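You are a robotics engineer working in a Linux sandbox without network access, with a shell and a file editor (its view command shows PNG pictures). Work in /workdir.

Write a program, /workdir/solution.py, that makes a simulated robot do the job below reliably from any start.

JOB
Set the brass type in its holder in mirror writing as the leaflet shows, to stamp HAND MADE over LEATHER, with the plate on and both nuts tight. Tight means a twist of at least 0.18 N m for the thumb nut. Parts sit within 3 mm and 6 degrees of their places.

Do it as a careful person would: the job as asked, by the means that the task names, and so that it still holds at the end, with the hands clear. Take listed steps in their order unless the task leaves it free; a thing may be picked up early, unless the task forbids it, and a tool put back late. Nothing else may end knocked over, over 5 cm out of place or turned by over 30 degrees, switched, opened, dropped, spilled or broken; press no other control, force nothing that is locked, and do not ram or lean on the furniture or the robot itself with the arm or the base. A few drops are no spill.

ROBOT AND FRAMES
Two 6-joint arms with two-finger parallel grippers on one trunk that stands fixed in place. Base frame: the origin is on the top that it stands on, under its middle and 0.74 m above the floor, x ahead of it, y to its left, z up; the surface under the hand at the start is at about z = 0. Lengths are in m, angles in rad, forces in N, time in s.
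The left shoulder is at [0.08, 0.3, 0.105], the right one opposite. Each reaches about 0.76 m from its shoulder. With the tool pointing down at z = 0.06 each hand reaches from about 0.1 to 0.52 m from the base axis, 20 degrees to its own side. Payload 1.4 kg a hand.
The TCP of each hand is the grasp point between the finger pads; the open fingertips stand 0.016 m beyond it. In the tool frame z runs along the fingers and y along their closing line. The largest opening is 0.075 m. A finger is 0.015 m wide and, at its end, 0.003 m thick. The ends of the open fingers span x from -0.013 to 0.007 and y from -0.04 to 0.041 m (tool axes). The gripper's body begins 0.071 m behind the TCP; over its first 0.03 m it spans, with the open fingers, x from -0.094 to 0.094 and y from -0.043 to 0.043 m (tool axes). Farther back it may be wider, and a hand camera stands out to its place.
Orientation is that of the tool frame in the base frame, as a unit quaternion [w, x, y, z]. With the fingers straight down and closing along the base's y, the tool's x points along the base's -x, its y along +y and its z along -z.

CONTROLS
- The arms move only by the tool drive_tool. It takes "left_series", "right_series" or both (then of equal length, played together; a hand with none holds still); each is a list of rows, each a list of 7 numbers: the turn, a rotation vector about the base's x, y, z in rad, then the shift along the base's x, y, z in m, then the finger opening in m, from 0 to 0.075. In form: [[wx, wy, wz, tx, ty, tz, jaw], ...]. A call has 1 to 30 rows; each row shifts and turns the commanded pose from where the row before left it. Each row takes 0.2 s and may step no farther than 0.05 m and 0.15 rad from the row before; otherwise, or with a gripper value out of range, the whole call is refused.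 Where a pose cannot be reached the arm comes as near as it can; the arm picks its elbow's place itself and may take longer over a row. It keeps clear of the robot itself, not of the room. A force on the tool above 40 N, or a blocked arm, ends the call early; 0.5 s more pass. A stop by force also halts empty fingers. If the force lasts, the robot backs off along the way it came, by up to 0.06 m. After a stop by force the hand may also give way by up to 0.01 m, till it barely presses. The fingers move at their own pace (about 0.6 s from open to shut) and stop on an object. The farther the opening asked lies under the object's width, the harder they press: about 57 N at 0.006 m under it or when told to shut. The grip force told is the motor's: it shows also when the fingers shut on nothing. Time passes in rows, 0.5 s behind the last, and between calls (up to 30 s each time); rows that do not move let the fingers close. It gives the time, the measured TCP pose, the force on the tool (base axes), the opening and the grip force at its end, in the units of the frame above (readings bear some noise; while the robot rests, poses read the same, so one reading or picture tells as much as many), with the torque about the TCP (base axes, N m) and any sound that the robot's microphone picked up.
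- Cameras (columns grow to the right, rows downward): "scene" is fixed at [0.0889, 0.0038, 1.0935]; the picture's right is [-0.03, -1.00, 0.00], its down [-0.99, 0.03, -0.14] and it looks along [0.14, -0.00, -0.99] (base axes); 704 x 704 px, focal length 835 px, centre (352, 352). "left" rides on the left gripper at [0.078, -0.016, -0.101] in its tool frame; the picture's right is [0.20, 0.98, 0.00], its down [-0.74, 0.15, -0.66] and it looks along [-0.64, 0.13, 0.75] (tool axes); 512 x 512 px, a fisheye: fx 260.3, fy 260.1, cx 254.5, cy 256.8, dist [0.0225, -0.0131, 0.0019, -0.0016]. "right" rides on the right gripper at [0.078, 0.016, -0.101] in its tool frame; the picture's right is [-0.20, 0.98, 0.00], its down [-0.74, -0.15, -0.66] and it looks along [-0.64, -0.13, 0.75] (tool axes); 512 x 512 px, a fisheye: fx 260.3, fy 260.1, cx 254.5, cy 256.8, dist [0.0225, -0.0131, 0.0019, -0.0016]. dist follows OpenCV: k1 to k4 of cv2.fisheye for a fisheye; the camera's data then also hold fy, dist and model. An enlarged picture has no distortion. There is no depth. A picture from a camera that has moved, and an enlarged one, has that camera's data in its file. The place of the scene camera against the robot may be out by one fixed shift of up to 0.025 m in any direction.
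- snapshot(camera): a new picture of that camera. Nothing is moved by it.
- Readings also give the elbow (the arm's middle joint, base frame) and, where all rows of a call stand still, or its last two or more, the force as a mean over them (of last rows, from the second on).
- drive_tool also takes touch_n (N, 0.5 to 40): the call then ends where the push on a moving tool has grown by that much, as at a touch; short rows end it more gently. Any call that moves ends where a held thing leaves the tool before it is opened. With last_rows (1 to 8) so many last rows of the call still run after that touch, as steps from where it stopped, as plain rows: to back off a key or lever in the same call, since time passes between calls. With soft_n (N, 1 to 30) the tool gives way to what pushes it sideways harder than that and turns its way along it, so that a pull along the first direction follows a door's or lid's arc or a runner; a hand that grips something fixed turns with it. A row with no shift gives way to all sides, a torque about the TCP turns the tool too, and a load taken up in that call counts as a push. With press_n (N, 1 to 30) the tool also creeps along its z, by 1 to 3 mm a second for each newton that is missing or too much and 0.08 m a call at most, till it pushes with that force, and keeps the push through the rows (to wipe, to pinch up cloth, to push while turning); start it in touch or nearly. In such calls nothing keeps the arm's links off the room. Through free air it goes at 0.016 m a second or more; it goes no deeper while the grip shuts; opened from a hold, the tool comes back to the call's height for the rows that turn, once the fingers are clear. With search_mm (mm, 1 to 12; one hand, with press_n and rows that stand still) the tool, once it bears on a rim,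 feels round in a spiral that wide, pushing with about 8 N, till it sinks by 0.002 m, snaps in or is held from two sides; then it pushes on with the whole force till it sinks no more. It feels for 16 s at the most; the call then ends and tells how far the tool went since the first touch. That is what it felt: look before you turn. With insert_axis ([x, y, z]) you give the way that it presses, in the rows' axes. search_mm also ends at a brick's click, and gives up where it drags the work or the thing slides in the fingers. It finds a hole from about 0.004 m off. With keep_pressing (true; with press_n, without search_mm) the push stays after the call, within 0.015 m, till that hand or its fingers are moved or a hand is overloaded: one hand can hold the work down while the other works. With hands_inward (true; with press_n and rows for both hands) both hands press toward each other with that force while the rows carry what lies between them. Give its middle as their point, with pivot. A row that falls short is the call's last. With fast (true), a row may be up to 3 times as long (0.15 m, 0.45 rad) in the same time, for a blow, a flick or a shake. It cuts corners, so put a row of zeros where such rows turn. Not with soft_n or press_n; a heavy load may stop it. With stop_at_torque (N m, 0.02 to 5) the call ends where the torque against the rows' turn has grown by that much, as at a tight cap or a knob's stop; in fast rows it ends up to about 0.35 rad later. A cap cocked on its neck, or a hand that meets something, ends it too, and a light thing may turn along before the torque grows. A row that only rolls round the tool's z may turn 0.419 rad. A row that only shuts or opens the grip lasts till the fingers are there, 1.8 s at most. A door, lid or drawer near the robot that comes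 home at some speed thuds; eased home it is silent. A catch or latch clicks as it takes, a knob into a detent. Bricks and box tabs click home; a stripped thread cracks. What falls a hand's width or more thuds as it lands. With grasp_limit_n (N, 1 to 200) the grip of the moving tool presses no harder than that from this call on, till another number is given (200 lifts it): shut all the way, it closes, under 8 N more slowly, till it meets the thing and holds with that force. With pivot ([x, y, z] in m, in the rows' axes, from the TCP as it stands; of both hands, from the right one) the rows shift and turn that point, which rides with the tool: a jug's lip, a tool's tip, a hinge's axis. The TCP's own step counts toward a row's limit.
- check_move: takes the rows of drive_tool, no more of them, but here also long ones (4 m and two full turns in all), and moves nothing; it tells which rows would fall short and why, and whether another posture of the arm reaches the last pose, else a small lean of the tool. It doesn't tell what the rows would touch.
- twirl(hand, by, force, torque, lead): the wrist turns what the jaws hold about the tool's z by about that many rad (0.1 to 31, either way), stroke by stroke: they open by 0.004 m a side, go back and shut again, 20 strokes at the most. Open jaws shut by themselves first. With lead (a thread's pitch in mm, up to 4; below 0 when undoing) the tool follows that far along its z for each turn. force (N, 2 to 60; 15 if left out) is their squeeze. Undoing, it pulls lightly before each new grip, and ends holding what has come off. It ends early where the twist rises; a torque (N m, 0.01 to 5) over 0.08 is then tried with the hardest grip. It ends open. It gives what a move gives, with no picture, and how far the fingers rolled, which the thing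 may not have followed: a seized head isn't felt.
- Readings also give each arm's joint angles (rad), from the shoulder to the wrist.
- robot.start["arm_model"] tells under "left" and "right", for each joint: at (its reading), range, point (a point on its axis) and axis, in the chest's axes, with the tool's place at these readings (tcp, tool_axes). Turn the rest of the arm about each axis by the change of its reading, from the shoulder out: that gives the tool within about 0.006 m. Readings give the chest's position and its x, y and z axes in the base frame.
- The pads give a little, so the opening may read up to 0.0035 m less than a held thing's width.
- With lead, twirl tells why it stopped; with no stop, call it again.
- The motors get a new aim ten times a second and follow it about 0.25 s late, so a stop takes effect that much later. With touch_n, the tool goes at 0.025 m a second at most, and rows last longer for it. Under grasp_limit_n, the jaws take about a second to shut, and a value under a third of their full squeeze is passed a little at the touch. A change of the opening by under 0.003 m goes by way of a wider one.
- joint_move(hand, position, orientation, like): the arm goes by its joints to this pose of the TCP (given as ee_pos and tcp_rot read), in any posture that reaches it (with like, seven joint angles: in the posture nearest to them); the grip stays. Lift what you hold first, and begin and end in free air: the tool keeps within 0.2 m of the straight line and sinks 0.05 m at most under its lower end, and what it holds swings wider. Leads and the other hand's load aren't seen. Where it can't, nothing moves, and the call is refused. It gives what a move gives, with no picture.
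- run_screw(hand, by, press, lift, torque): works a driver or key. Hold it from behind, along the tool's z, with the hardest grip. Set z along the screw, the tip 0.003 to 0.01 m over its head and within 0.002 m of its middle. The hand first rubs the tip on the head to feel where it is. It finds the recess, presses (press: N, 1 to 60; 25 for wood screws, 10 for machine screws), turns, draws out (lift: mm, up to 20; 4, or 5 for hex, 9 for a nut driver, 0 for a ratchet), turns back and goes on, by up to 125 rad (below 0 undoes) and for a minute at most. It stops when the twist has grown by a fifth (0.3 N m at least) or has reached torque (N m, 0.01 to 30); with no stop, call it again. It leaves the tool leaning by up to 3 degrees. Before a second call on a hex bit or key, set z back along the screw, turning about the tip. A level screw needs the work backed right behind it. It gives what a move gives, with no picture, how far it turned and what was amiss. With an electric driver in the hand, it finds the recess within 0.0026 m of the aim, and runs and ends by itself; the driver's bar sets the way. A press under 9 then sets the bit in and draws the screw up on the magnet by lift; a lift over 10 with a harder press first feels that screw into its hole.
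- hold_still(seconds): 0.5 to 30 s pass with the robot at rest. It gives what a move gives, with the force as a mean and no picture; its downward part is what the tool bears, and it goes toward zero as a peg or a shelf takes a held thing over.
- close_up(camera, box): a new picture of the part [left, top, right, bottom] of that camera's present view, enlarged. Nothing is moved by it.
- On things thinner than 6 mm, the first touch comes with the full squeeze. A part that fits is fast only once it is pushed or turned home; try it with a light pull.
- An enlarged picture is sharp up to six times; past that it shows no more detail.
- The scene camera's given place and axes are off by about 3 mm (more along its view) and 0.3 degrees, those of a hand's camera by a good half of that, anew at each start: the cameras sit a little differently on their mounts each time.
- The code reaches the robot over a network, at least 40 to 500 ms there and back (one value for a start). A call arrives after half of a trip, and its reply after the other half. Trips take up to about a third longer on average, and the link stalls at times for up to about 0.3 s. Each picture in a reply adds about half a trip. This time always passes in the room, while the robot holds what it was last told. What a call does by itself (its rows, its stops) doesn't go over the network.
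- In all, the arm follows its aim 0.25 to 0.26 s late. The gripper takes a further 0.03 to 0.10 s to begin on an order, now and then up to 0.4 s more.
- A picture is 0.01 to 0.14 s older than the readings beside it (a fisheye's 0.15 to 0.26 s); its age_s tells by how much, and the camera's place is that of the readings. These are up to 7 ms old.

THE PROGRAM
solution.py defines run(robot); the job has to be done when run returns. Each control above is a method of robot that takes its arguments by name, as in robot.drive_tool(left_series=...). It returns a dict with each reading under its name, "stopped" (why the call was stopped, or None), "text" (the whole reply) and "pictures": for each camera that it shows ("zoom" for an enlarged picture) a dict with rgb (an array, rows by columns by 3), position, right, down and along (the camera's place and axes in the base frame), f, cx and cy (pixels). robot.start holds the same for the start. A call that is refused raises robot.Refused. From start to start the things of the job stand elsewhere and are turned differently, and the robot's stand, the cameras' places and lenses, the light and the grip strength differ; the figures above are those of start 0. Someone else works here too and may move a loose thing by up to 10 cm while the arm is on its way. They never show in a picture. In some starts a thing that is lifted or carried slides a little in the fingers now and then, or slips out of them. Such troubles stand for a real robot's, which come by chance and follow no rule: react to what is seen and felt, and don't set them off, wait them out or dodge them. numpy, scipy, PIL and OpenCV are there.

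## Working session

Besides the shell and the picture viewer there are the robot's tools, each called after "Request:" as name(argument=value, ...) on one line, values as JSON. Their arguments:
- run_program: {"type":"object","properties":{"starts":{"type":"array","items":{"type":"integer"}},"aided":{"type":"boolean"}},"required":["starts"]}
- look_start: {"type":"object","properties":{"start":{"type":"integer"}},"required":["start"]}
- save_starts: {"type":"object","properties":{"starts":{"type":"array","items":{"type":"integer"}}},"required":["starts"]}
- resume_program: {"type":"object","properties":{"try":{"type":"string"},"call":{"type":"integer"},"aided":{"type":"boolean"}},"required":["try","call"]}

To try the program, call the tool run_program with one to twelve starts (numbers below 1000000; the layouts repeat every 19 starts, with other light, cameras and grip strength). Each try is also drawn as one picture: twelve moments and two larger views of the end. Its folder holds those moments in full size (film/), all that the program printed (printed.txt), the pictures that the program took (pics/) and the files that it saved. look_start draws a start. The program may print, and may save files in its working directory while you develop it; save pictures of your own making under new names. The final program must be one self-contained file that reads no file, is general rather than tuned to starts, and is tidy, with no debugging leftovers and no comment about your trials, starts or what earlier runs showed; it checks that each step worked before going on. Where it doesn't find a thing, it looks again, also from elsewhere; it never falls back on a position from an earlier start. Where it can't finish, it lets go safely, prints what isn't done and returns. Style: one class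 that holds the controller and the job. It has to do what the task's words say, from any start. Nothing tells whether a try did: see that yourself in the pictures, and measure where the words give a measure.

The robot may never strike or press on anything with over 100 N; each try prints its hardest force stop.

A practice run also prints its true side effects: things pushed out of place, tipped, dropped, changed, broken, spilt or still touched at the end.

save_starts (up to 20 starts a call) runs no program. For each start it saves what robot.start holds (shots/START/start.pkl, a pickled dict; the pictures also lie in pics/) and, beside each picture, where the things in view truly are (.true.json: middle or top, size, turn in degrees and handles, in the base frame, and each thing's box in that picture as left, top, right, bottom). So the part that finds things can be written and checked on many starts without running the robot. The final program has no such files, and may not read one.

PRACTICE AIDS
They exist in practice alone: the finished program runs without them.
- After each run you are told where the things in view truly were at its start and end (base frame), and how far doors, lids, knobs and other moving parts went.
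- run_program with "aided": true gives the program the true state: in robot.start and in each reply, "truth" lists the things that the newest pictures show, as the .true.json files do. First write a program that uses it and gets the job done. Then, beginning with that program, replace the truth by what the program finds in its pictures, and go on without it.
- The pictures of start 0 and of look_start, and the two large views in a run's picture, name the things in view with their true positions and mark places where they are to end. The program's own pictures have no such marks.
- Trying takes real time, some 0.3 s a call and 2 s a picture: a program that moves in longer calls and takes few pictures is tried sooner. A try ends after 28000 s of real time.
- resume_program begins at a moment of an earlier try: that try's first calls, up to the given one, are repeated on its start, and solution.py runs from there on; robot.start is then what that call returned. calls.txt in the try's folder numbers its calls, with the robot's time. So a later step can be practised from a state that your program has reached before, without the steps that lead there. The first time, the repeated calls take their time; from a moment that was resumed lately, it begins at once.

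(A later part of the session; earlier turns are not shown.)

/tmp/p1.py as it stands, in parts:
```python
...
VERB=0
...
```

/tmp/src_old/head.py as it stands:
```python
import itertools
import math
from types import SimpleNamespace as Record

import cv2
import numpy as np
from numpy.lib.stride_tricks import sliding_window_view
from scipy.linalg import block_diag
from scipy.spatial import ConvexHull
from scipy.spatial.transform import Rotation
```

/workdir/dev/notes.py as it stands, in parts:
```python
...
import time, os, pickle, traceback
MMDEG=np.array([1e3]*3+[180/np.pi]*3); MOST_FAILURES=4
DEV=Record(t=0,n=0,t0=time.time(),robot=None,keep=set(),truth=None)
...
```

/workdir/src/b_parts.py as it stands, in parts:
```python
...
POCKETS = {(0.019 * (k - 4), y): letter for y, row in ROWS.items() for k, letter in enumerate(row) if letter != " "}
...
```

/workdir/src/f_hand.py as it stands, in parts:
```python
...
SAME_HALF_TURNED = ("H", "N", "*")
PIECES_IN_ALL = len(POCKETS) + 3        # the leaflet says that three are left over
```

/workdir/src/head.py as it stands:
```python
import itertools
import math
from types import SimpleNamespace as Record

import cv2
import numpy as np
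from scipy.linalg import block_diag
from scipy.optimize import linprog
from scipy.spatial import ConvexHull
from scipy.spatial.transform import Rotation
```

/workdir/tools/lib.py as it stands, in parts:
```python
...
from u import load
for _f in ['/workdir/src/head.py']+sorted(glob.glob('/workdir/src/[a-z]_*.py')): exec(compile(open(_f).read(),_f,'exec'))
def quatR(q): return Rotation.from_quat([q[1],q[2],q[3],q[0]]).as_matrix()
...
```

```bash
cd /workdir && cat src/g_motion.py src/h_look.py
```

```text
class Trouble(Exception):
    """A step has not worked; the table has to be looked over again."""


class TypeSetter:
    """Sets the type, puts the plate on and tightens the nuts.

    The world is the scene camera's frame. Each arm is calibrated against it with its own camera,
    and every grip and insertion is aimed from a fresh picture of that camera.
    """

    def __init__(self, robot):
        self.robot = robot
        self.arms = [Record(name=name, side=side, error=np.zeros(len(ERROR_SPREAD)), from_world=np.eye(4),
                            lead=np.zeros(6), jaw=WIDE_OPEN, held=None, parked=False, calibrated=False,
                            lens=view_of(robot.start["pictures"][name])) for name, side in SIDE.items()]
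        self.take_readings(robot.start)
        for arm in self.arms:
            arm.aim, arm.mount = arm.q, inv(true_tool(arm, arm.q)) @ arm.lens.read
        self.slab = self.leaflet = self.holder = self.plate = None
        self.scene_shift = np.eye(4)
        self.parts = []             # the loose pieces and nuts
        self.filled = set()         # the pockets that hold their piece
        self.plate_on = False
        self.nuts_on = {}           # for each stud with a nut, whether that is tight
        self.unrest = 0.0           # grows with each failure, so that plans vary
        self.random = np.random.default_rng(0)

    # ------------------------------------------------------------ moving

    def take_readings(self, reply):
        for arm in self.arms:
            R = Rotation.from_quat(np.roll(reply[arm.name + "_tcp_rot"], -1)).as_matrix()
            arm.q = joint_angles(arm.side, pose(R, reply[arm.name + "_ee_pos"]))
            arm.width = reply[arm.name + "_grip_width"]
        return reply

    def rows_for(self, arm, path, rest=1):
        """The rows that take the arm from its aim through the path, leading each joint by its friction."""
        poses = [joint_frames(arm.side, arm.aim + arm.lead)[1]]
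        for q in path:
            arm.lead, arm.aim = np.clip(arm.lead + 1.5 * (q - arm.aim), -FRICTION, FRICTION), q
            poses.append(joint_frames(arm.side, q + arm.lead)[1])
        poses += poses[-1:] * rest
        return [np.r_[turn_of(B[:3, :3] @ A[:3, :3].T), B[:3, 3] - A[:3, 3], arm.jaw].tolist()
                for A, B in zip(poses, poses[1:])]

    def follow(self, arm, path, rest=1, **options):
        """Drives along a path of joint readings; tells whether it came to the end without a stop."""
        rows, arm.parked = self.rows_for(arm, path, rest), False
        for first in range(0, len(rows), 30):
            reply = self.take_readings(self.robot.drive_tool(**{arm.name + "_series": rows[first:first + 30]}, **options))
            if arm.held and arm.jaw == 0 and arm.width < arm.held.width - 0.007:
                arm.held, arm.aim = None, arm.q
                raise Trouble("a part slipped out of the fingers")
            if reply["stopped"]:
                note("stopped", reply["stopped"], reply[arm.name + "_contact_force"])
                arm.aim = arm.q
                return False
        return True

    def move(self, arm, T, step=0.012, **options):
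        """Takes the tool straight to the pose T."""
        start = true_tool(arm, arm.aim)
        way = twist_of(inv(start) @ T)
        n = math.ceil(max(np.linalg.norm(way[:3]) / step, np.linalg.norm(way[3:]) / 0.1, 1))
        first, last = readings_for(arm, start) - arm.aim, readings_for(arm, T)
        path = [readings_for(arm, start @ twist(way * k / n)) - first * (1 - k / n) for k in range(1, n)]
        return self.follow(arm, [*path, last], **options)

    def settle(self, arm, T, within=0.0008):
        """Corrects the tool's pose, in free air, till the readings agree with T."""
        for _ in range(3):
            off = twist_of(inv(true_tool(arm, arm.q)) @ T)
            if np.linalg.norm(off[:3]) < within and np.linalg.norm(off[3:]) < 0.012:
                break
            arm.aim = arm.q
            self.move(arm, T)

    def lift(self, arm, height, step=0.012):
        if not self.move(arm, shift(z=height) @ true_tool(arm, arm.aim), step):
            raise Trouble("the hand was stopped as it rose")

    def grip(self, arm, opening):
        arm.jaw = opening
        self.follow(arm, [], rest=2)

    @staticmethod
    def joint_path(arm, corners):
        """Joint readings from corner to corner, in steps that a row can take."""
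        path = []
        for a, b in zip(corners, corners[1:]):
            poses = [joint_frames(arm.side, q)[1] for q in np.linspace(a, b, 7)]
            steps = np.array([twist_of(inv(A) @ B) for A, B in zip(poses, poses[1:])]).reshape(-1, 2, 3)
            n = math.ceil(6 * (np.linalg.norm(steps, axis=2) / (0.033, 0.125)).max())
            path += list(np.linspace(a, b, n + 1)[1:])
        return path

    @staticmethod
    def raised(arm, q, rise, pull):
        """The joint readings with the tool higher and drawn in toward the arm's base."""
        inward = min(pull, max(0.0, math.hypot(*joint_frames(arm.side, q)[1][:2, 3] - (0.06, 0.3 * arm.side)) - 0.25))
        T = shift(-inward * math.cos(q[0]), -inward * math.sin(q[0]), rise) @ joint_frames(arm.side, q)[1]
        return np.clip(joint_angles(arm.side, T), np.maximum(LOWEST + 0.1, [-9, -9, -0.9, -9, -9, -9]), HIGHEST - 0.1)

    def travel(self, arm, goal, opening=None):
        """Goes to the joint readings goal by the way that keeps best clear of everything."""
        room, start = self.obstacles(arm), arm.q
        arm.aim, arm.jaw = start, arm.jaw if opening is None else opening
        width = arm.width if arm.held else max(arm.jaw, arm.width)
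        ways = []
        for rise, pull in ((0, 0), (0.035, 0), (0.07, 0.04), (0.12, 0.1)):
            over = [self.raised(arm, q, rise, pull) for q in (start, goal)] if rise else []
            path = self.joint_path(arm, [start, *over, goal]) or [goal]
            free = np.array([self.clearance(arm, q, width, room, arm.held) for q in
                             np.r_[path, (np.r_[[start], path][:-1] + path) / 2]])
            ways.append((100 * (np.maximum(0.022 - free, 0) ** 2).sum() + 0.2 * rise, free.min(), path))
        _, least, path = min(ways, key=lambda way: way[0])
        note("travel", arm.name, len(path), "least %.3f" % least, [round(w[0], 3) for w in ways])
        if least < min(0.0, self.clearance(arm, start, width, room, arm.held)) - 0.002:
            raise Trouble("there is no free way for the hand")
        if not self.follow(arm, path) or apart(true_tool(arm, arm.q), true_tool(arm, goal)) > 0.02:
            raise Trouble("the hand did not get where it was sent")

    @staticmethod
    def parking(arm):
        heading = 1.8 * arm.side
        place = (0.06 + 0.37 * math.cos(heading), 0.3 * arm.side + 0.37 * math.sin(heading), 0.12)
        return joint_angles(arm.side, pose(rz(heading) @ ry(-0.3) @ DOWN, place))

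    def swing_aside(self):
        """Takes both arms from where they start out to the sides."""
        paths = [self.joint_path(arm, [arm.q, self.parking(arm)]) for arm in self.arms]
        count = max(map(len, paths))
        self.take_readings(self.robot.drive_tool(**{arm.name + "_series": self.rows_for(arm, path, count - len(path))
                                                    for arm, path in zip(self.arms, paths)}))
        for arm in self.arms:
            arm.parked = True

    def park(self, but=None):
        """Takes the arms, but for that one, out to the sides."""
        for arm in self.arms:
            if arm is not but and not arm.parked:
                self.travel(arm, self.parking(arm))
                arm.parked = True

    # ------------------------------------------------------------ what is in the way

    def mounted(self):
        """The solids of what has been put on the holder, in its frame."""
        solids = [s for pocket in self.filled for s in placed(PIECE_SEATS[pocket], PIECES[None].solids)]
        solids += placed(PLATE_SEAT, [PLATE_KIND.box]) * self.plate_on
        return solids + [s for stud in self.nuts_on for s in placed(NUT_SEATS[stud], [NUT_KIND.box])]

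    def solids(self, without=None):
        """All that stands on the table, apart from the arms and that part."""
        loose = [part for part in self.parts + [self.plate] * (not self.plate_on) if part and part is not without]
        solids = POLE + ARM_BASES + placed(self.slab, SLAB.solids) + placed(self.leaflet, LEAFLET.solids)
        solids += placed(self.holder, HOLDER.solids + self.mounted()) if self.holder is not None else []
        return solids + [s for part in loose for s in placed(part.pose, [part.kind.box])]

    def obstacles(self, arm=None, without=None):
        without = arm.held.part if arm and arm.held else without
        return stacked([FLOOR] + self.solids(without) + placed(self.slab, BARS))

    @staticmethod
    def clearance(arm, q, opening, room, held=None):
        """How far the arm, and what it holds, is from the nearest obstacle."""
        points, radii = arm_balls(arm, q, opening)
        least = (gaps(room, points) - radii).min()
        if held:
            least = min(least, gaps(room, apply(true_tool(arm, q) @ held.pose, held.part.kind.cloud)).min())
        return float(least)

    # ------------------------------------------------------------ looking

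    def picture(self, name, lens, points=None, rim=0):
        """A camera's whole view, or the part of it round the points, short of its rim, enlarged."""
        if points is None:
            return view_of(self.robot.snapshot(camera=name)["pictures"][name])
        uv = pixels(lens, points).clip(rim, lens.size - rim)
        half = max(np.ptp(uv, axis=0).max() / 2, lens.size[0] / 12 + 1)
        middle = ((uv.max(0) + uv.min(0)) / 2).clip(rim + half, lens.size - rim - half)
        corners = [int(b) for b in (*(middle - half), *(middle + half))]
        return view_of(self.robot.close_up(camera=name, box=corners)["pictures"]["zoom"])

    def look(self, arm, points=None):
        """A picture from the hand, with the fingers as all that blocks it."""
        view = self.picture(arm.name, changed(arm.lens, pose=true_camera(arm, arm.q)), points, rim=70)
        arm.q = joint_angles(arm.side, view.read @ inv(arm.mount))
        view.pose, view.tool = true_camera(arm, arm.q), true_tool(arm, arm.q)
        view.blockers = finger_solids(view.tool, arm.held.width if arm.held else arm.width)
        return view

    def among(self, view, middle, half, without=None):
        """The view with whatever stands between the camera and the place round middle as blockers."""
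        probes = middle + box_corners(*[np.linspace(-half, half, 5)] * 3)
        solids = placed(np.eye(4), self.solids(without), -0.0005)
        near = [s for s in solids if hidden(placed(np.eye(4), [s], half / 4), probes, view.pose[:3, 3]).any()]
        return changed(view, blockers=view.blockers + placed(np.eye(4), near, -0.001))

    def dressed_holder(self):
        """The holder's edges, with those of what has been put on it."""
        lines = [apply(PIECE_SEATS[pocket], loop(o, PIECE_FACE)) for pocket in self.filled for o in OUTLINES[POCKETS[pocket]]]
        lines += [apply(PLATE_SEAT, loop(o, 0)) for o in PLATE_OUTLINES if self.plate_on]
        solids = [s for pocket in self.filled for s in placed(PIECE_SEATS[pocket], PIECES[None].solids, 0.0012)]
        solids += placed(PLATE_SEAT, PLATE.solids) * self.plate_on
        solids += [s for stud in self.nuts_on for s in placed(NUT_SEATS[stud], [NUT_KIND.box], 0.002)]
        return with_edges(HOLDER, lines, 0.003, solids)

    def orient_holder(self, sightings):
        """Turns the empty holder's pose round if the gap shows in the other row."""
        votes = sum(way * refine([view], MIDDLE_POCKET, T @ half, spread(1e-4, 0.01), 0).share
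                    for view, T in sightings for way, half in ((1, np.eye(4)), (-1, HALF_TURN)))
        note("holder votes %.2f of %d" % (votes, len(sightings)))
        if votes < 0 and not self.filled:
            self.holder = self.holder @ HALF_TURN

    def scene_views(self):
        """The scene camera's whole view and enlarged tiles of the table; the first time, finds the fixed things."""
        whole = self.picture("scene", None)
        whole.pose = self.scene_shift @ whole.read
        first = self.leaflet is None
        if first:
            fit = find_slab(whole)
            if fit.share < 0.5:
                raise Trouble("the slab is not found")
            self.slab = fit.pose
        tiles, half = [], np.array([0.15, 0.12])
        for middle in box_corners((-0.19, 0.09), np.linspace(-0.44, 0.44, 5), (0,))[:, :2] + self.slab[:2, 3]:
            corners = box_corners(*zip(middle - half - 0.015, middle + half + 0.015), (0, 0.03))
            if in_view(whole, pixels(whole, box_corners(*np.linspace(middle - half, middle + half, 5).T, (0,)))).any():
                tiles.append(changed(self.picture("scene", whole, corners), low=middle - half, high=middle + half))
        if first:
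            slab = refine(tiles, SLAB, self.slab, spread(0.01, (0.2, 0.2, 2)), 0.002).pose
            self.scene_shift = shift(z=SLAB_TOP - slab[2, 3]) @ self.scene_shift
            self.slab = levelled(pose(slab[:3, :3], (*slab[:2, 3], SLAB_TOP)))
        for view in [whole, *tiles]:
            view.pose = self.scene_shift @ view.read
        if first:
            fit = find_leaflet(whole, self.slab)
            if fit.share < 0.5:
                raise Trouble("the leaflet is not found")
            self.leaflet = fit.pose
        for view in [whole, *tiles]:
            view.blockers = placed(self.leaflet, LEAFLET.solids, 0.002) + placed(self.slab, SLAB.solids, -0.002) \
                + POLE[:2] + ARM_BASES + [s for arm in self.arms for s in arm_solids(arm)]
        return whole, tiles

    def find_holder(self, whole, tiles):
        shape, fits = self.dressed_holder(), []
        for fit in find_long_part(whole, tiles, shape, self.slab, 0.027, 360 if self.filled else 180):
            T = bedded(whole, self.slab, fit.pose)
            fits.append(changed(refine(fit.views, shape, T, spread((0.01, 0.01, 0.003), (0.7, 0.7, 2)), 0.0015),
                                views=fit.views))
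        fit = best_of(fits)
        note("holder", [round(f.share, 2) for f in fits])
        if fit.share < 0.5:
            raise Trouble("the holder is not found")
        before, self.holder = self.holder, bedded(whole, self.slab, fit.pose)
        if before is not None and apart(before, self.holder) < 0.01 and before[:3, 0] @ self.holder[:3, 0] < -0.99:
            self.holder = self.holder @ HALF_TURN
        elif before is None or apart(before, self.holder) >= 0.01:
            self.orient_holder([(view, fit.pose) for view in fit.views])

    def find_plate(self, whole, tiles):
        fit = best_of(fit for fit in find_long_part(whole, tiles, PLATE, self.slab, 0.027, 180)
                      if blueness(whole, fit.pose) > 0.12)
        note("plate", round(fit.share, 2))
        if fit.share < 0.55:
            return None
        T, on_bars = fit.pose, angle(fit.pose[:3, 2], UP) < 0.04 and abs(fit.pose[2, 3] - 0.025) < 0.007
        T = levelled(pose(T[:3, :3], along_ray(whole, T[:3, 3], 0.027))) if on_bars else T
        return Record(kind=PLATE_KIND, pose=T, letter=None, on_bars=on_bars)

    def survey(self):
        """Looks the whole table over."""
        self.park()
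        whole, tiles = self.scene_views()
        self.find_holder(whole, tiles)
        self.plate = self.plate if self.plate_on else self.find_plate(whole, tiles)
        for view in tiles:
            view.blockers += placed(self.holder, HOLDER.solids[:1] + self.mounted(), 0.001)
        self.parts = small_parts(tiles, self.slab)
        note("survey", self.missing(), [(p.letter or p.kind.name, p.pose[:3, 3].round(3).tolist()) for p in self.parts])
        for arm in self.arms:
            if not arm.calibrated:
                self.calibrate(arm)
        if self.missing():
            self.sweep(tiles)

    def missing(self):
        """How many of the pieces, the nuts and the plate are not accounted for."""
        loose = [part.kind.name for part in self.parts]
        return max(0, PIECES_IN_ALL - len(self.filled) - loose.count("piece")) + (self.plate is None) \
            + max(0, len(STUDS) - len(self.nuts_on) - loose.count("nut"))

    def viewpoints(self, arm, point, margin):
        """Joint readings at which the hand's camera looks down on the point, the steepest first."""
        room, found = self.obstacles(arm), []
        for lean, heading, roll in itertools.product((0.15, 0.45, 0.75), *[np.arange(8) * np.pi / 4] * 2):
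            R = rz(heading) @ ry(lean) @ DOWN @ rz(roll)
            q = readings_for(arm, pose(R, point + R @ (0.035, 0, -0.14)))
            if leeway(q) > 0.15 and self.clearance(arm, q, WIDE_OPEN, room) > margin:
                eye = true_camera(arm, q)[:3, 3]
                if (steep := unit(eye - point)[2]) > 0.6 and not hidden(self.solids(), point[None] + 0.02 * UP, eye)[0]:
                    found.append((steep, q))
        return [q for _, q in sorted(found, key=lambda f: -f[0])]

    def calibrate(self, arm):
        """Finds how far the arm truly is from its readings, from views of the holder and the plate."""
        tilt = 0.1 if self.holder[2, 2] > 0.9999 else 0.5
        marks = [Record(shape=self.dressed_holder(), pose=self.holder, cov=spread((0.001, 0.001, 0.0005), (tilt, tilt, 0.2)))]
        if self.plate and self.plate.on_bars and not self.plate_on:
            marks.append(Record(shape=PLATE, pose=self.plate.pose, cov=spread((0.0015, 0.0015, 0.0007), 0.25)))
        places = [apply(mark.pose, (x, 0, 0)) for mark in marks for x in (0, -0.08, 0.08)]
        options = [q for place in places for q in self.viewpoints(arm, place, 0.045)]
        visited, sightings, of_holder = [], [], []
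        self.park(but=arm)
        while options and len(visited) < 12 and len({id(q) for q, _, _ in sightings}) < 6:
            visited.append(max(options, key=lambda q: min(np.linalg.norm((q - v) * (2, 2, 2, 1, 1, 0.7)) for v in visited))
                           if visited else options[0])
            self.travel(arm, visited[-1], WIDE_OPEN)
            view = self.look(arm)
            view.blockers += placed(self.leaflet, LEAFLET.solids) + POLE[:2] + ARM_BASES
            doubt = (0.018, 3.5, 200) if len(sightings) < 4 else (0.008, 2, 80)
            for k, mark in enumerate(marks):
                fit = find_near(view, mark.shape, mark.pose, *doubt)
                note("cal", arm.name, k, "share %.2f" % fit.share, getattr(fit, "count", 0), (twist_of(inv(mark.pose) @ fit.pose) * MMDEG).round(1) if fit.share else "")
                shot("cal", view, [(mark.shape, fit.pose if fit.share else mark.pose)])
                if fit.share > 0.6 and fit.count > 150:
                    of_holder += [(changed(view), fit.pose)] * (k == 0)
                    sightings.append((arm.q, k, changed(fit, pose=inv(view.pose) @ fit.pose)))
                    solve_arm(arm, marks, sightings)
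                    view.pose = true_camera(arm, arm.q)
        while len(sightings) >= 4:
            x, _ = solve_arm(arm, marks, sightings)
            misfits = [sighting_error(arm, q, marks[k], fit.pose, np.r_[arm.error, x[len(arm.error):].reshape(-1, 6)[k]])
                       for q, k, fit in sightings]
            worst = np.linalg.norm(np.array(misfits) / np.repeat([0.003, 0.025], 3), axis=1)
            note("misfits", worst.round(2), (arm.error * 1000).round(0))
            if worst.max() < 1:
                self.orient_holder(of_holder)
                arm.calibrated = True
                return
            del sightings[worst.argmax()]
        arm.error, arm.from_world = np.zeros_like(arm.error), np.eye(4)
        raise Trouble(f"the {arm.name} arm is not calibrated")

    def sweep(self, views):
        """Looks with the hands' cameras at the places that these views do not show, till nothing is missing."""
        cells = apply(self.slab, box_corners(np.arange(-0.5, 0.51, 0.025), np.arange(-0.3, 0.23, 0.025), (0,)))
        cells[:, 2] = floor_under(self.slab, cells) + 0.008
        cells = cells[(distance(self.solids(), cells) > 0.005) & (cells[:, 0] > 0.0)]

        def unseen(view, points):
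            inside = ((points[:, :2] > view.low) & (points[:, :2] < view.high)).all(1)
            clear = [in_sight(view, points + d) for d in box_corners((-0.01, 0.01), (-0.01, 0.01), (0.004,))]
            return points[~(inside & np.all(clear, axis=0))]

        for view in views:
            cells = unseen(view, cells)
        for _ in range(40):
            if not len(cells) or not self.missing():
                break
            likely = np.exp(-np.maximum(beyond(self.slab, SLAB_HALF, cells) - 0.05, 0) / 0.03)
            near = np.linalg.norm(cells[:, None] - cells, axis=2) < 0.07
            current = next((arm.side for arm in self.arms if not arm.parked), 0)
            k = np.argmax(near @ likely * np.where(cells[:, 1] * current < 0, 0.4, 1))
            arm = self.arms[0 if cells[k, 1] > 0 else 1]
            options, middle, before = self.viewpoints(arm, cells[k], 0.025), cells[k], len(cells)
            if options:
                self.park(but=arm)
                self.travel(arm, options[0], WIDE_OPEN)
                view = self.look(arm, middle + at_height(ring(0.095), 0.01))
                view = changed(self.among(view, middle, 0.1), low=middle[:2] - 0.09, high=middle[:2] + 0.09)
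                found = [part for part in small_parts([view], self.slab)
                         if all(apart(part.pose, known.pose) > 0.016 for known in self.parts)]
                self.parts += found
                note("sweep", middle.round(3), len(cells), [(p.letter or p.kind.name, p.pose[:3, 3].round(3).tolist()) for p in found])
                shot("sweep", view, [(p.kind.shape, p.pose) for p in found])
                cells = unseen(view, cells)
            cells = cells[np.linalg.norm(cells - middle, axis=1) > 0.03]

    def relocate(self, arm, part):
        """Finds a loose part anew from close by; gives how much higher than its floor it seems to the arm."""
        kind, before = part.kind, part.pose
        if kind is PLATE_KIND:
            fit = find_near(view := self.look(arm), PLATE, before, 0.006, 1.5, 40)
            fit.score, fit.letter = fit.share, None
        else:
            middle = before[:3, 3]
            view = self.among(self.look(arm, middle + box_corners(*[(-0.024, 0.024)] * 3)), middle, 0.03, part)
            fit = part_at(view, kind, middle, floors_at(view, self.slab, middle, 0.014), 0.016, FROM_HAND)
        note("relocate", part.letter, getattr(fit, "letter", 0), "score %.2f" % fit.score, (twist_of(inv(before) @ fit.pose) * MMDEG).round(1) if fit.score > 0 else "")
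        shot("rel", view, [(PIECES[fit.letter] if kind is PIECE_KIND else kind.shape, fit.pose)] if fit.score > 0 else [])
        if fit.score < 0.55:
            raise Trouble(f"a {kind.name} is not where it was")
        part.pose = fit.pose
        if kind is PLATE_KIND:
            return 0.0
        if part.letter and not fit.letter and angle(before[:3, 2], fit.pose[:3, 2]) < 0.5:
            part.pose = fit.pose @ (HALF_TURN if before[:3, 1] @ fit.pose[:3, 1] < 0 else np.eye(4))
        else:
            part.letter = fit.letter
        lowest = apply(part.pose, kind.corners)[:, 2].min()
        above = lowest - min((0.0, SLAB_TOP), key=lambda floor: abs(lowest - floor))
        part.pose = shift(z=-above) @ part.pose
        return above

    def fit_held(self, arm, view):
        """Measures how the part sits in the fingers."""
        held, part = arm.held, arm.held.part
        shape = PIECES[part.letter] if part.kind is PIECE_KIND else part.kind.shape
        upright = pose(DOWN)
        near = in_frame(view, upright @ inv(view.tool))
        T, doubt = upright @ held.pose, ((0.003, 0.002, 0.003), (1.5, 6, 1.5))
        fit = refine([near], shape, T, upright_spread(T, *doubt), 0.0012)
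        if fit.share < 0.75:
            pad = shift(*DOWN @ PAD)
            poses = [shift(z=dz) @ pad @ pose(ry(a)) @ inv(pad) @ T for dz in (0, -0.003, 0.003, -0.007)
                     for a in np.radians(np.arange(-36, 37, 4 if part.kind is PLATE_KIND else 6))]
            fit = best_of([fit] + [refine([near], shape, B, upright_spread(B, *doubt), 0.0012) for _, B in
                                   search(near, shape, poses, 0.012, max(0.0004, pixel_size(near, T[:3, 3])), 5)])
        note("held share %.2f n %d" % (fit.share, fit.count), (twist_of(inv(held.pose) @ inv(upright) @ fit.pose) * MMDEG).round(2), "y %.2f" % (1000 * fit.pose[1, 3]))
        if fit.share < 0.5:
            shot("heldbad", view, [(shape, view.tool @ held.pose)])
            raise Trouble(f"the {part.kind.name} is not seen in the fingers")
        held.pose = inv(upright) @ fit.pose

    def inspect(self, arm):
        """Looks at the part that has been picked up, and reads its letter where the face shows."""
        held, part = arm.held, arm.held.part
        T = true_tool(arm, arm.q) @ held.pose
        view = self.look(arm, None if part.kind is PLATE_KIND else T[:3, 3] + box_corners(*[(-0.02, 0.02)] * 3))
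        self.fit_held(arm, view)
        T = view.tool @ held.pose
        shot("held", view, [(PIECES[part.letter] if part.kind is PIECE_KIND else part.kind.shape, T)])
        if part.kind is PIECE_KIND and T[:3, 2] @ unit(view.pose[:3, 3] - T[:3, 3]) > 0.35:
            likeness, letter, turned = read_letter(view, T)[0]
            note("held letter", part.letter, letter, "%.2f" % likeness)
            if likeness > 0.75 and abs(turned[:3, 0] @ T[:3, 0]) > 0.9:
                part.letter, held.pose = letter, inv(view.tool) @ turned

    def fit_holder(self, view):
        fit = find_near(view, self.dressed_holder(), self.holder, 0.003, 0.7, 8)
        note("holder share %.2f" % fit.share, getattr(fit, "count", 0), (twist_of(inv(self.holder) @ fit.pose) * MMDEG).round(2) if fit.share else "")
        if fit.share < 0.5:
            shot("holderbad", view, [(self.dressed_holder(), self.holder)])
            raise Trouble("the holder is not where it was")
        self.holder = fit.pose

    def sight(self, arm, seat):
        """Measures the held part and the holder in one picture; gives the part's pose over its seat."""
        held, part = arm.held, arm.held.part
        middle = (true_tool(arm, arm.q) @ held.pose)[:3, 3]
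        points = np.r_[middle + box_corners(*[(-0.016, 0.016)] * 3),
                       apply(self.holder, seat[:3, 3] * (1, 1, 0) + at_height(ring(0.042), 0))]
        view = self.look(arm, None if part.kind is PLATE_KIND else points)
        self.fit_held(arm, view if part.kind is PLATE_KIND else self.among(view, middle, 0.02, part))
        T = view.tool @ held.pose
        self.fit_holder(changed(view, blockers=view.blockers + placed(T, part.kind.shape.solids, 0.0007)))
        shot("sight", view, [(PIECES[part.letter] if part.kind is PIECE_KIND else part.kind.shape, T), (self.dressed_holder(), self.holder)])
        return inv(self.holder @ seat) @ T
```

```bash
cd /workdir && cat src/i_plan.py src/j_job.py; cat /tmp/p1.py; cat tools/u.py tools/mont.py
```

```text
    # ------------------------------------------------------------ planning

    def seats(self, part):
        """The free seats on the holder that the part may take, as (place, pose)."""
        if part.kind is PLATE_KIND:
            return [(None, PLATE_SEAT), (None, PLATE_SEAT @ HALF_TURN)]
        if part.kind is NUT_KIND:
            return [(stud, seat @ pose(R)) for stud, seat in NUT_SEATS.items() if stud not in self.nuts_on
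                    for R in headings(np.eye(3), 360, 30)]
        turns = [np.eye(4)] + [HALF_TURN] * (part.letter in SAME_HALF_TURNED)
        free = [pocket for pocket, letter in POCKETS.items() if pocket not in self.filled and part.letter in (letter, None)]
        return [(pocket, PIECE_SEATS[pocket] @ T) for pocket in free[:3] for T in turns]

    def stages(self, part):
        """The ways of putting the part down, at the freest spot of each zone of the table."""
        kind = part.kind
        local = box_corners(np.arange(-0.32, 0.321, 0.01), np.arange(-0.23, 0.1, 0.01), (0,))
        cells = apply(self.slab, local)
        cells[:, 2] = floor_under(self.slab, cells)
        things = [s for s in self.solids(part) if distance([s], apply(self.slab, (0, 0, -0.006))) > 0]
        room = stacked(things + placed(self.slab, BARS))
        free = np.minimum(gaps(room, cells + 0.011 * UP), abs(beyond(self.slab, SLAB_HALF, cells)) + 0.012)
        worth = np.minimum(free, 0.06) - 0.05 * np.linalg.norm(cells - self.holder[:3, 3], axis=1)
        worth += self.unrest * 0.02 * self.random.random(len(cells))
        zones = (local[:, 0] + 0.325) // 0.13 * 2 + (local[:, 1] > -SLAB_HALF[1])
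        best = [np.argmax(np.where(zones == zone, worth, -1)) for zone in np.unique(zones)]
        radius = np.linalg.norm(kind.corners[:, :2], axis=1).max()
        return [Record(pose=resting(kind.corners, R, cells[k], cells[k, 2]), rest=rest, floor=cells[k, 2],
                       cost=0.5 * np.linalg.norm(cells[k] - part.pose[:3, 3]) + 0.01 / min(free[k], 0.06))
                for k in best if free[k] > radius + 0.02
                for rest, base in enumerate(kind.rests[:3]) for R in headings(base, 360, 30)]

    def strain(self, arm, T, opening, room):
        """How near to its limits and to obstacles the arm comes on its way down to T; infinite if too near."""
        low = readings_for(arm, T)
        if leeway(low) < 0.07 or leeway(high := readings_for(arm, shift(z=HOVER) @ T)) < 0.07:
            return np.inf
        gap = np.inf
        for q in (low, 0.7 * low + 0.3 * high, high):
            if (gap := min(gap, self.clearance(arm, q, opening, room))) < 0.0005:
                return np.inf
        return 0.04 / min(leeway(low), leeway(high)) + 0.0006 / gap + self.unrest * self.random.random()

    def best_target(self, task, arm, grip, moves):
        """The cheapest place for a part in this grip: its seat, or a stage from which fewer moves seat it."""
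        best, kind = Record(cost=np.inf), task.part.kind
        if moves == 1:
            for place, seat in self.seats(task.part):
                R = seat[:3, :3] @ grip.pose[:3, :3]
                if abs(R[2, 1]) < 0.2 and kind.leans[0] < math.atan2(-R[2, 0], -R[2, 2]) < kind.leans[1]:
                    T = self.holder @ shift(z=kind.release) @ seat @ grip.pose
                    cost = self.strain(arm, T, grip.width + 0.008, task.room)
                    best = Record(cost=cost, place=place, seat=seat) if cost < best.cost else best
            return best
        for stage in task.stages:
            known = task.costs.get((id(stage), moves - 1), 0.0)
            if stage.rest and moves == 2 or 1 + stage.cost + known >= best.cost:
                continue
            T = setting_down(kind, stage, grip.pose)
            cost = np.inf if T is None else 1 + stage.cost + self.strain(arm, T @ grip.pose, grip.width + GAP, task.room)
            if cost < best.cost:
                if (id(stage), moves - 1) not in task.costs:
                    task.costs[id(stage), moves - 1] = self.best_grip(task, stage.pose, kind.grips[stage.rest], moves - 1).cost
                cost += task.costs[id(stage), moves - 1] + angle(T[:3, 2], stage.pose[:3, 2])
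                best = Record(cost=cost, stage=stage, pose=T, seat=None) if cost < best.cost else best
        return best

    def best_grip(self, task, T, grips, moves, from_here=False):
        """The cheapest grip on the part at the pose T from which that many moves seat it."""
        best = Record(cost=np.inf)
        for grip, arm in itertools.product(sorted(grips, key=lambda grip: grip.cost), self.arms):
            key, cost = (id(grip), arm.name, moves), grip.cost
            if from_here:
                cost += 0.4 * arm.parked + 0.06 * abs(readings_for(arm, T @ grip.pose) - arm.q).sum()
            if cost + task.costs.get(key, moves - 1) < best.cost:
                cost += self.strain(arm, T @ grip.pose, grip.width + GAP, task.room)
                if cost + moves - 1 < best.cost:
                    if key not in task.costs:
                        task.costs[key] = self.best_target(task, arm, grip, moves).cost
                    if cost + task.costs[key] < best.cost:
                        best = Record(cost=cost + task.costs[key], part=task.part, arm=arm, grip=grip, moves=moves)
        return best

    def task_for(self, part, moves):
        return Record(part=part, room=self.obstacles(without=part), costs={}, stages=self.stages(part) if moves > 1 else [])

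    def plan(self, parts):
        """The part that takes the fewest moves, with the arm and the grip for the first of them; or None."""
        for moves in (1, 2, 3, 4):
            best = Record(cost=np.inf)
            for part in sorted(parts, key=lambda part: min(apart(part.pose, true_tool(arm, arm.q)) + arm.parked
                                                           for arm in self.arms)):
                grips = grips_on(part.kind, part.pose[:3, :3])
                best = min(best, self.best_grip(self.task_for(part, moves), part.pose, grips, moves, True),
                           key=lambda plan: plan.cost)
                if moves > 1 and best.cost < np.inf:
                    break
            if best.cost < np.inf:
                return best
        return None

    def target_for(self, arm, first=1):
        """Where the held part goes next."""
        held = arm.held
        grip = Record(pose=inv(held.pose), width=held.width)
        for moves in range(first, 5):
            best = self.best_target(self.task_for(held.part, moves), arm, grip, moves)
            if best.cost < np.inf:
                return best
        return None

    # ------------------------------------------------------------ handling

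    def take(self, plan):
        """Picks the planned part up; gives the arm, or None if a closer look tells against it."""
        part = plan.part
        for _ in range(4):
            arm = plan.arm
            self.park(but=arm)
            note("take", part.letter or part.kind.name, arm.name, "moves", plan.moves, "cost %.2f" % plan.cost, part.pose[:3, 3].round(3), "tool", tool_note(part.pose @ plan.grip.pose))
            self.travel(arm, readings_for(arm, shift(z=HOVER) @ part.pose @ plan.grip.pose), plan.grip.width + GAP)
            above = self.relocate(arm, part)
            if not self.seats(part) or (plan := self.plan([part])) is None:
                return None
            T = shift(z=above) @ part.pose @ plan.grip.pose
            way = twist_of(inv(true_tool(arm, arm.q)) @ shift(z=HOVER) @ T)
            if plan.arm is arm and np.linalg.norm(way[:3]) < 0.02 and np.linalg.norm(way[3:]) < 0.3:
                break
        else:
            raise Trouble(f"no grip on a {part.kind.name} is settled on")
        arm.aim, arm.jaw = arm.q, plan.grip.width + GAP
        self.move(arm, shift(z=0.03) @ T, touch_n=15)
        self.settle(arm, shift(z=0.03) @ T, 0.0015)
        self.move(arm, T, touch_n=12)
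        off = apart(true_tool(arm, arm.q), T)
        note("down off", (twist_of(inv(T) @ true_tool(arm, arm.q)) * MMDEG).round(1))
        if off > 0.004:
            raise Trouble(f"the fingers did not get round a {part.kind.name}")
        self.settle(arm, T, 0.0015)
        self.grip(arm, 0.0)
        note("width %.1f of %.1f" % (arm.width * 1000, plan.grip.width * 1000))
        if not -0.005 < arm.width - plan.grip.width < 0.0045:
            self.grip(arm, plan.grip.width + GAP)
            raise Trouble(f"the grip missed a {part.kind.name}")
        arm.held = Record(part=part, pose=inv(plan.grip.pose), width=plan.grip.width)
        self.lift(arm, HOVER)
        self.inspect(arm)
        return arm

    def let_go(self, arm, opening):
        """Opens the fingers by that much and lifts the hand clear."""
        opening, arm.held = min(arm.held.width + opening, WIDE_OPEN), None
        self.grip(arm, opening)
        self.lift(arm, HOVER)

    def put_down(self, arm, target):
        """Stands the held part on the table and finds it again there."""
        part, T = arm.held.part, target.pose @ inv(arm.held.pose)
        note("stage", target.stage.rest, target.pose[:3, 3].round(3), "tip %.0f" % np.degrees(angle(target.pose[:3, 2], target.stage.pose[:3, 2])), tool_note(T))
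        self.travel(arm, readings_for(arm, shift(z=HOVER) @ T))
        self.inspect(arm)
        T = target.pose @ inv(arm.held.pose)
        arm.aim = arm.q
        if not self.move(arm, shift(z=0.007) @ T, touch_n=12) and apart(true_tool(arm, arm.q), T) > 0.012:
            raise Trouble("something is in the way where a part was to stand")
        self.move(arm, shift(z=-0.003) @ T, step=0.003, touch_n=5)
        note("set down at", (twist_of(inv(T) @ true_tool(arm, arm.q)) * MMDEG).round(1))
        part.pose = target.stage.pose
        self.let_go(arm, GAP)
        self.relocate(arm, part)

    def insert(self, arm, seat):
        """Lowers the held part into its seat, steering by the hand's camera; gives its pose over the seat."""
        kind = arm.held.part.kind
        feet = kind.corners[kind.corners[:, 2] < kind.corners[:, 2].min() + 1e-4]

        def tool_at(height, aside=(0.0, 0.0)):
            return self.holder @ shift(*aside, height) @ seat @ inv(arm.held.pose)

        self.travel(arm, readings_for(arm, tool_at(max(0.032, kind.entry + 0.018))))
        over = self.sight(arm, seat)
        for aside in [(0, 0), (0, 0), *ring(0.0008, 6)[[0, 3, 1, 4, 2, 5]]]:
            for _ in range(5):
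                miss = abs(apply(over, feet) - feet - (*(seat[:3, :3].T @ (*aside, 0))[:2], 0))[:, :2].max()
                note("over", (twist_of(over) * MMDEG).round(2), "miss %.2f" % (miss * 1000))
                if over[2, 3] < kind.entry + 0.005 and miss < 0.0007:
                    break
                arm.aim = arm.q
                self.move(arm, tool_at(kind.entry + max(0.002, 0.3 * (over[2, 3] - kind.entry)), aside), rest=2)
                over = self.sight(arm, seat)
            arm.aim = arm.q
            self.move(arm, tool_at(kind.release, aside), step=0.003, touch_n=12)
            over = self.sight(arm, seat)
            note("pushed", (twist_of(over) * MMDEG).round(2))
            if over[2, 3] < kind.inside and abs(over[:2, 3]).max() < 0.002:
                return over
            self.move(arm, tool_at(kind.entry + 0.006))
            over = self.sight(arm, seat)
        raise Trouble(f"a {kind.name} does not go into its seat")

    def set_piece(self, arm, target):
        part = arm.held.part
        self.insert(arm, target.seat)
        self.let_go(arm, 0.008)
        self.parts.remove(part)
        self.filled.add(target.place)
        if not self.is_seated(arm, target.place):
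            self.filled.remove(target.place)
            raise Trouble("a piece is not home in its pocket")

    def is_seated(self, arm, pocket):
        """Whether the hand's camera shows the right piece home in this pocket."""
        seat = PIECE_SEATS[pocket]
        view = self.look(arm, apply(self.holder @ seat, at_height(ring(0.045), 0)))
        self.fit_holder(view)
        T = self.holder @ seat
        others = [s for other in self.filled - {pocket} for s in placed(PIECE_SEATS[other], PIECES[None].solids)]
        view.blockers += placed(self.holder, others + HOLDER.solids)
        fit = refine([view], PIECES[POCKETS[pocket]], T, spread((0.001, 0.001, 0.003), 2), 0.001)
        off = twist_of(inv(T) @ fit.pose)
        likeness, letter, _ = read_letter(view, fit.pose)[0]
        note("seated", POCKETS[pocket], "share %.2f" % fit.share, (off * MMDEG).round(2), letter, "%.2f" % likeness)
        shot("seated", view, [(PIECES[POCKETS[pocket]], fit.pose)])
        return fit.share > 0.55 and np.linalg.norm(off[:3]) < 0.002 and np.linalg.norm(off[3:]) < 0.08

    def set_plate(self, arm, target):
        self.insert(arm, target.seat)
        self.let_go(arm, 0.012)
        self.plate_on = True

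    def set_nut(self, arm, target):
        part = arm.held.part
        self.insert(arm, target.seat)
        for _ in range(4):
            reply = self.take_readings(self.robot.twirl(hand=arm.name, by=20.0, force=15, torque=0.3, lead=1.0))
            note("twirl", reply["text"][:1500], (twist_of(inv(self.holder @ NUT_SEATS[target.place]) @ true_tool(arm, arm.q)) * MMDEG).round(1))
            shot("twirl", self.look(arm, apply(self.holder @ target.seat, at_height(ring(0.03), 0))), [])
            arm.aim, arm.jaw = arm.q, arm.width
        self.let_go(arm, GAP)
        self.parts.remove(part)
        self.nuts_on[target.place] = True

    # ------------------------------------------------------------ the job

    def wanted(self):
        """The parts that may be handled next: the type first, then the plate, then the nuts."""
        if len(self.filled) < len(POCKETS):
            pieces = [part for part in self.parts if part.kind is PIECE_KIND and self.seats(part)]
            read = [part for part in pieces if part.letter]
            return read if len(read) >= len(POCKETS) - len(self.filled) else pieces
        if not self.plate_on:
            return [self.plate] if self.plate else []
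        return [part for part in self.parts if part.kind is NUT_KIND]

    def undone(self):
        """What is still to do, in words."""
        empty = [letter for pocket, letter in POCKETS.items() if pocket not in self.filled]
        loose = len(STUDS) - sum(self.nuts_on.values())
        return [f"set the type {' '.join(empty)}"] * bool(empty) + ["put the plate on"] * (not self.plate_on) \
            + [f"tighten {loose} of the nuts"] * bool(loose)

    def step(self):
        """Moves one part: into its seat, or to where it can be gripped for that."""
        if (plan := self.plan(self.wanted())) is None:
            raise Trouble("no part that is needed is found within reach")
        if (arm := self.take(plan)) is None:
            return
        part = arm.held.part
        unread = part.kind is PIECE_KIND and part.letter is None
        if (target := self.target_for(arm, 1 + unread)) is None:
            raise Trouble(f"there is no place for a {part.kind.name} as it is held")
        if target.seat is None:
            self.put_down(arm, target)
        else:
            note("seat", target.place, tool_note(self.holder @ target.seat @ inv(arm.held.pose)))
            {"piece": self.set_piece, "plate": self.set_plate, "nut": self.set_nut}[part.kind.name](arm, target)
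            self.unrest = 0.0

    def recover(self):
        """Brings the hands up and empty after a step has failed."""
        for arm in self.arms:
            if arm.parked:
                continue
            arm.aim = arm.q
            if true_tool(arm, arm.q)[2, 3] < 0.07:
                self.move(arm, shift(z=0.035) @ true_tool(arm, arm.q))
            if arm.held and (target := self.target_for(arm, 2)):
                self.put_down(arm, target)

    def run(self):
        self.swing_aside()
        surveyed, failures = False, 0
        for _ in range(150):
            try:
                if not surveyed:
                    self.recover()
                    self.survey()
                    surveyed = True
                if not self.undone():
                    break
                self.step()
            except Trouble as trouble:
                note("TROUBLE", trouble)
                surveyed, failures, self.unrest = False, failures + 1, self.unrest + 0.3
                if failures > MOST_FAILURES:
                    break
        self.park()
        print("Not done: " + "; ".join(self.undone()) if self.undone() else "The type is set and clamped.")


def run(robot):
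    TypeSetter(robot).run()
import sys; sys.path.insert(0,'/workdir/tools')
from lib import *
exec(open('/workdir/dev/notes.py').read())
def note(*a): 
    if VERB: print(*a)
def shot(*a): pass
VERB=0
class Fake:
    def __init__(s,L): s.start=L['start']; s.L=L
    def snapshot(s,camera): return s.L['snap']
    def close_up(s,camera,box):
        c=np.array([box[0]+box[2],box[1]+box[3]])/2; v=view_of(s.L['snap']['pictures']['scene'])
        def mid(t): 
            w=view_of(t[2]); return (w.size/2-w.centre)/w.focal*v.focal+v.centre
        return {'pictures':{'zoom':min(s.L['tiles'],key=lambda t:np.linalg.norm(mid(t)-c))[2]}}
for s,fn in scenes().items():
    if str(s) not in sys.argv[1:]: continue
    L=pickle.load(open(fn,'rb')); job=TypeSetter(Fake(L)); job.take_readings(L['park'])
    for a in job.arms: a.parked=a.calibrated=True
    job.sweep=lambda v:None
    job.survey()
    pickle.dump(dict(slab=job.slab,leaflet=job.leaflet,holder=job.holder,plate=job.plate.pose,parts=[(p.kind.name,p.pose,p.letter) for p in job.parts]),open(f'/tmp/lay{s}.pkl','wb')); print(s,job.missing(),np.degrees(math.atan2(job.holder[1,0],job.holder[0,0])).round(),flush=True)
import json, cv2, numpy as np, pickle, sys
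sys.path.insert(0,'/workdir'); sys.path.insert(0,'/workdir/tools')
from mont import mont
np.set_printoptions(precision=4,suppress=True,linewidth=170)
def load(f):
    c=json.load(open(f[:-4]+'.json'))
    c={k:(np.array(v) if isinstance(v,list) else v) for k,v in c.items()}
    c['rgb']=cv2.imread(f)[:,:,::-1].copy(); return c
def proj(c,P):
    d=np.atleast_2d(P)-c['position']; x,y,z=d@c['right'],d@c['down'],d@c['along']
    if 'dist' in c:
        r=np.hypot(x,y)+1e-12; t=np.arctan2(r,z); k=c['dist']; td=t*(1+k[0]*t**2+k[1]*t**4+k[2]*t**6+k[3]*t**8)
        return np.c_[c['cx']+c['f']*td*x/r,c['cy']+c['fy']*td*y/r]
    return np.c_[c['cx']+c['f']*x/z,c['cy']+c['f']*y/z]
def rect(c,ctr,half,res,ax=(0,-1,0),ay=(-1,0,0)):
    u=np.arange(-half[0],half[0],res); v=np.arange(-half[1],half[1],res); U,V=np.meshgrid(u,v)
    P=np.array(ctr)+U.reshape(-1,1)*np.array(ax)+V.reshape(-1,1)*np.array(ay)
    m=proj(c,P).astype(np.float32).reshape(*U.shape,2)
    return cv2.remap(c['rgb'],m[...,0],m[...,1],cv2.INTER_CUBIC)
import sys, cv2, numpy as np
def mont(files, cols, size, out):
    ims=[]
    for f in files:
        im=cv2.imread(f) if isinstance(f,str) else f
        h,w=im.shape[:2]; s=size/max(h,w)
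        im=cv2.resize(im,(int(round(w*s)),int(round(h*s))),interpolation=cv2.INTER_AREA if s<1 else cv2.INTER_CUBIC)
        c=np.zeros((size,size,3),np.uint8); c[:im.shape[0],:im.shape[1]]=im
        if isinstance(f,str): cv2.putText(c,f.split('/')[-1][:-4],(3,12),0,0.4,(0,255,255),1)
        ims.append(c)
    while len(ims)%cols: ims.append(np.zeros((size,size,3),np.uint8))
    cv2.imwrite(out,np.vstack([np.hstack(ims[i:i+cols]) for i in range(0,len(ims),cols)]))
if __name__=='__main__':
    mont(sys.argv[4:],int(sys.argv[2]),int(sys.argv[3]),sys.argv[1])
```

```bash
cd /workdir && python3 - <<'E'
import re
s=open('tools/lib.py').read()
s=s.replace("""for _f in ['/workdir/src/head.py']+sorted(glob.glob('/workdir/src/[a-z]_*.py')): exec(compile(open(_f).read(),_f,'exec'))""",
"""_src=''.join(open(_f).read() for _f in ['/workdir/src/head.py']+sorted(glob.glob('/workdir/src/[a-z]_*.py')))
_f='/tmp/cat_%d.py'%os.getpid(); open(_f,'w').write(_src); exec(compile(_src,_f,'exec'))""")
open('tools/lib.py','w').write(s)
E
(time python3 /tmp/p1.py 0 1 2 3 4 5 6 7 > /tmp/o1.txt 2>&1) 2>&1 | grep real & (time python3 /tmp/p1.py 8 9 10 12 13 15 16 18 > /tmp/o2.txt 2>&1) 2>&1 | grep real; wait; cat /tmp/o1.txt /tmp/o2.txt
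```

```text
real	0m5.154s
real	0m5.254s
Traceback (most recent call last):
  File "/tmp/p1.py", line 21, in <module>
    job.survey()
    ~~~~~~~~~~^^
  File "/tmp/cat_3259.py", line 1205, in survey
    self.find_holder(whole, tiles)
    ~~~~~~~~~~~~~~~~^^^^^^^^^^^^^^
  File "/tmp/cat_3259.py", line 1182, in find_holder
    note("holder", [round(f.share, 2) for f in fits])
    ^^^^
NameError: name 'note' is not defined. Did you mean: 'None'?
Traceback (most recent call last):
  File "/tmp/p1.py", line 21, in <module>
    job.survey()
    ~~~~~~~~~~^^
  File "/tmp/cat_3260.py", line 1205, in survey
    self.find_holder(whole, tiles)
    ~~~~~~~~~~~~~~~~^^^^^^^^^^^^^^
  File "/tmp/cat_3260.py", line 1182, in find_holder
    note("holder", [round(f.share, 2) for f in fits])
    ^^^^
NameError: name 'note' is not defined. Did you mean: 'None'?
```

View /workdir/start0/pics/000_scene.png

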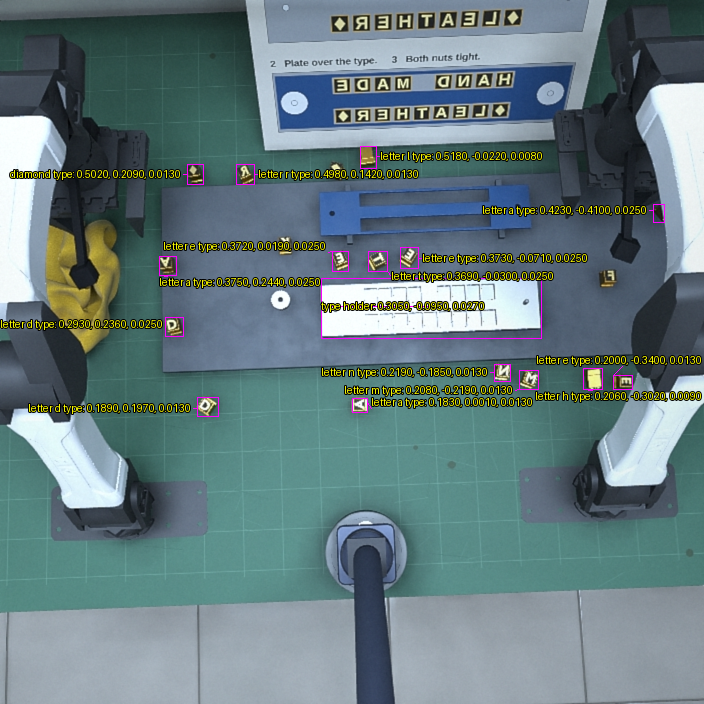

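```bash
cd /workdir && cat >> tools/lib.py <<'E'
MMDEG=np.array([1e3]*3+[180/np.pi]*3); VERB=[0]
def note(*a):
    if VERB[0]: print(*a,flush=True)
def shot(*a): pass
def tool_note(T): return 'pitch %.0f side %.0f head %.0f'%(np.degrees(math.atan2(-T[2,0],-T[2,2])),np.degrees(math.asin(T[2,1])),np.degrees(math.atan2(T[1,0],T[0,0])))
E
python3 - <<'E'
s=open('/tmp/p1.py').read()
a=s.index("exec(open('/workdir/dev/notes.py')"); b=s.index("class Fake")
s=s[:a]+s[b:]
open('/workdir/tools/p1.py','w').write(s)
s=open('/workdir/tools/lib.py').read()
s=s.replace("_f='/tmp/cat_%d.py'%os.getpid()","_f='/tmp/cat_src.py'")
open('/workdir/tools/lib.py','w').write(s)
s=open('/workdir/dev/notes.py').read()
s=s.replace("; MOST_FAILURES=4","")
open('/workdir/dev/notes.py','w').write(s)
s=open('/workdir/src/f_hand.py').read()
s=s.replace("PIECES_IN_ALL = len(POCKETS) + 3        # the leaflet says that three are left over\n","PIECES_IN_ALL = len(POCKETS) + 3        # the leaflet says that three are left over\nMOST_FAILURES = 12\n")
open('/workdir/src/f_hand.py','w').write(s)
E
rm -f /tmp/cat_*.py
(time python3 tools/p1.py 0 1 2 3 4 5 6 7 > /tmp/o1.txt 2>&1) 2>&1 | grep real & (time python3 tools/p1.py 8 9 10 12 13 15 16 18 > /tmp/o2.txt 2>&1) 2>&1 | grep real; wait; cat /tmp/o1.txt /tmp/o2.txt
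```

```text
real	2m40.577s
real	3m11.848s
0 1 -90.0
1 2 -90.0
2 0 -90.0
3 1 -90.0
4 0 -90.0
5 0 -90.0
6 0 -90.0
Traceback (most recent call last):
  File "/workdir/tools/p1.py", line 16, in <module>
    job.survey()
    ~~~~~~~~~~^^
  File "/tmp/cat_src.py", line 1206, in survey
    self.find_holder(whole, tiles)
    ~~~~~~~~~~~~~~~~^^^^^^^^^^^^^^
  File "/tmp/cat_src.py", line 1185, in find_holder
    raise Trouble("the holder is not found")
lib.Trouble: the holder is not found
8 0 -90.0
9 0 -90.0
10 0 -90.0
12 1 94.0
13 2 -40.0
15 0 91.0
16 2 -90.0
18 0 -90.0
```

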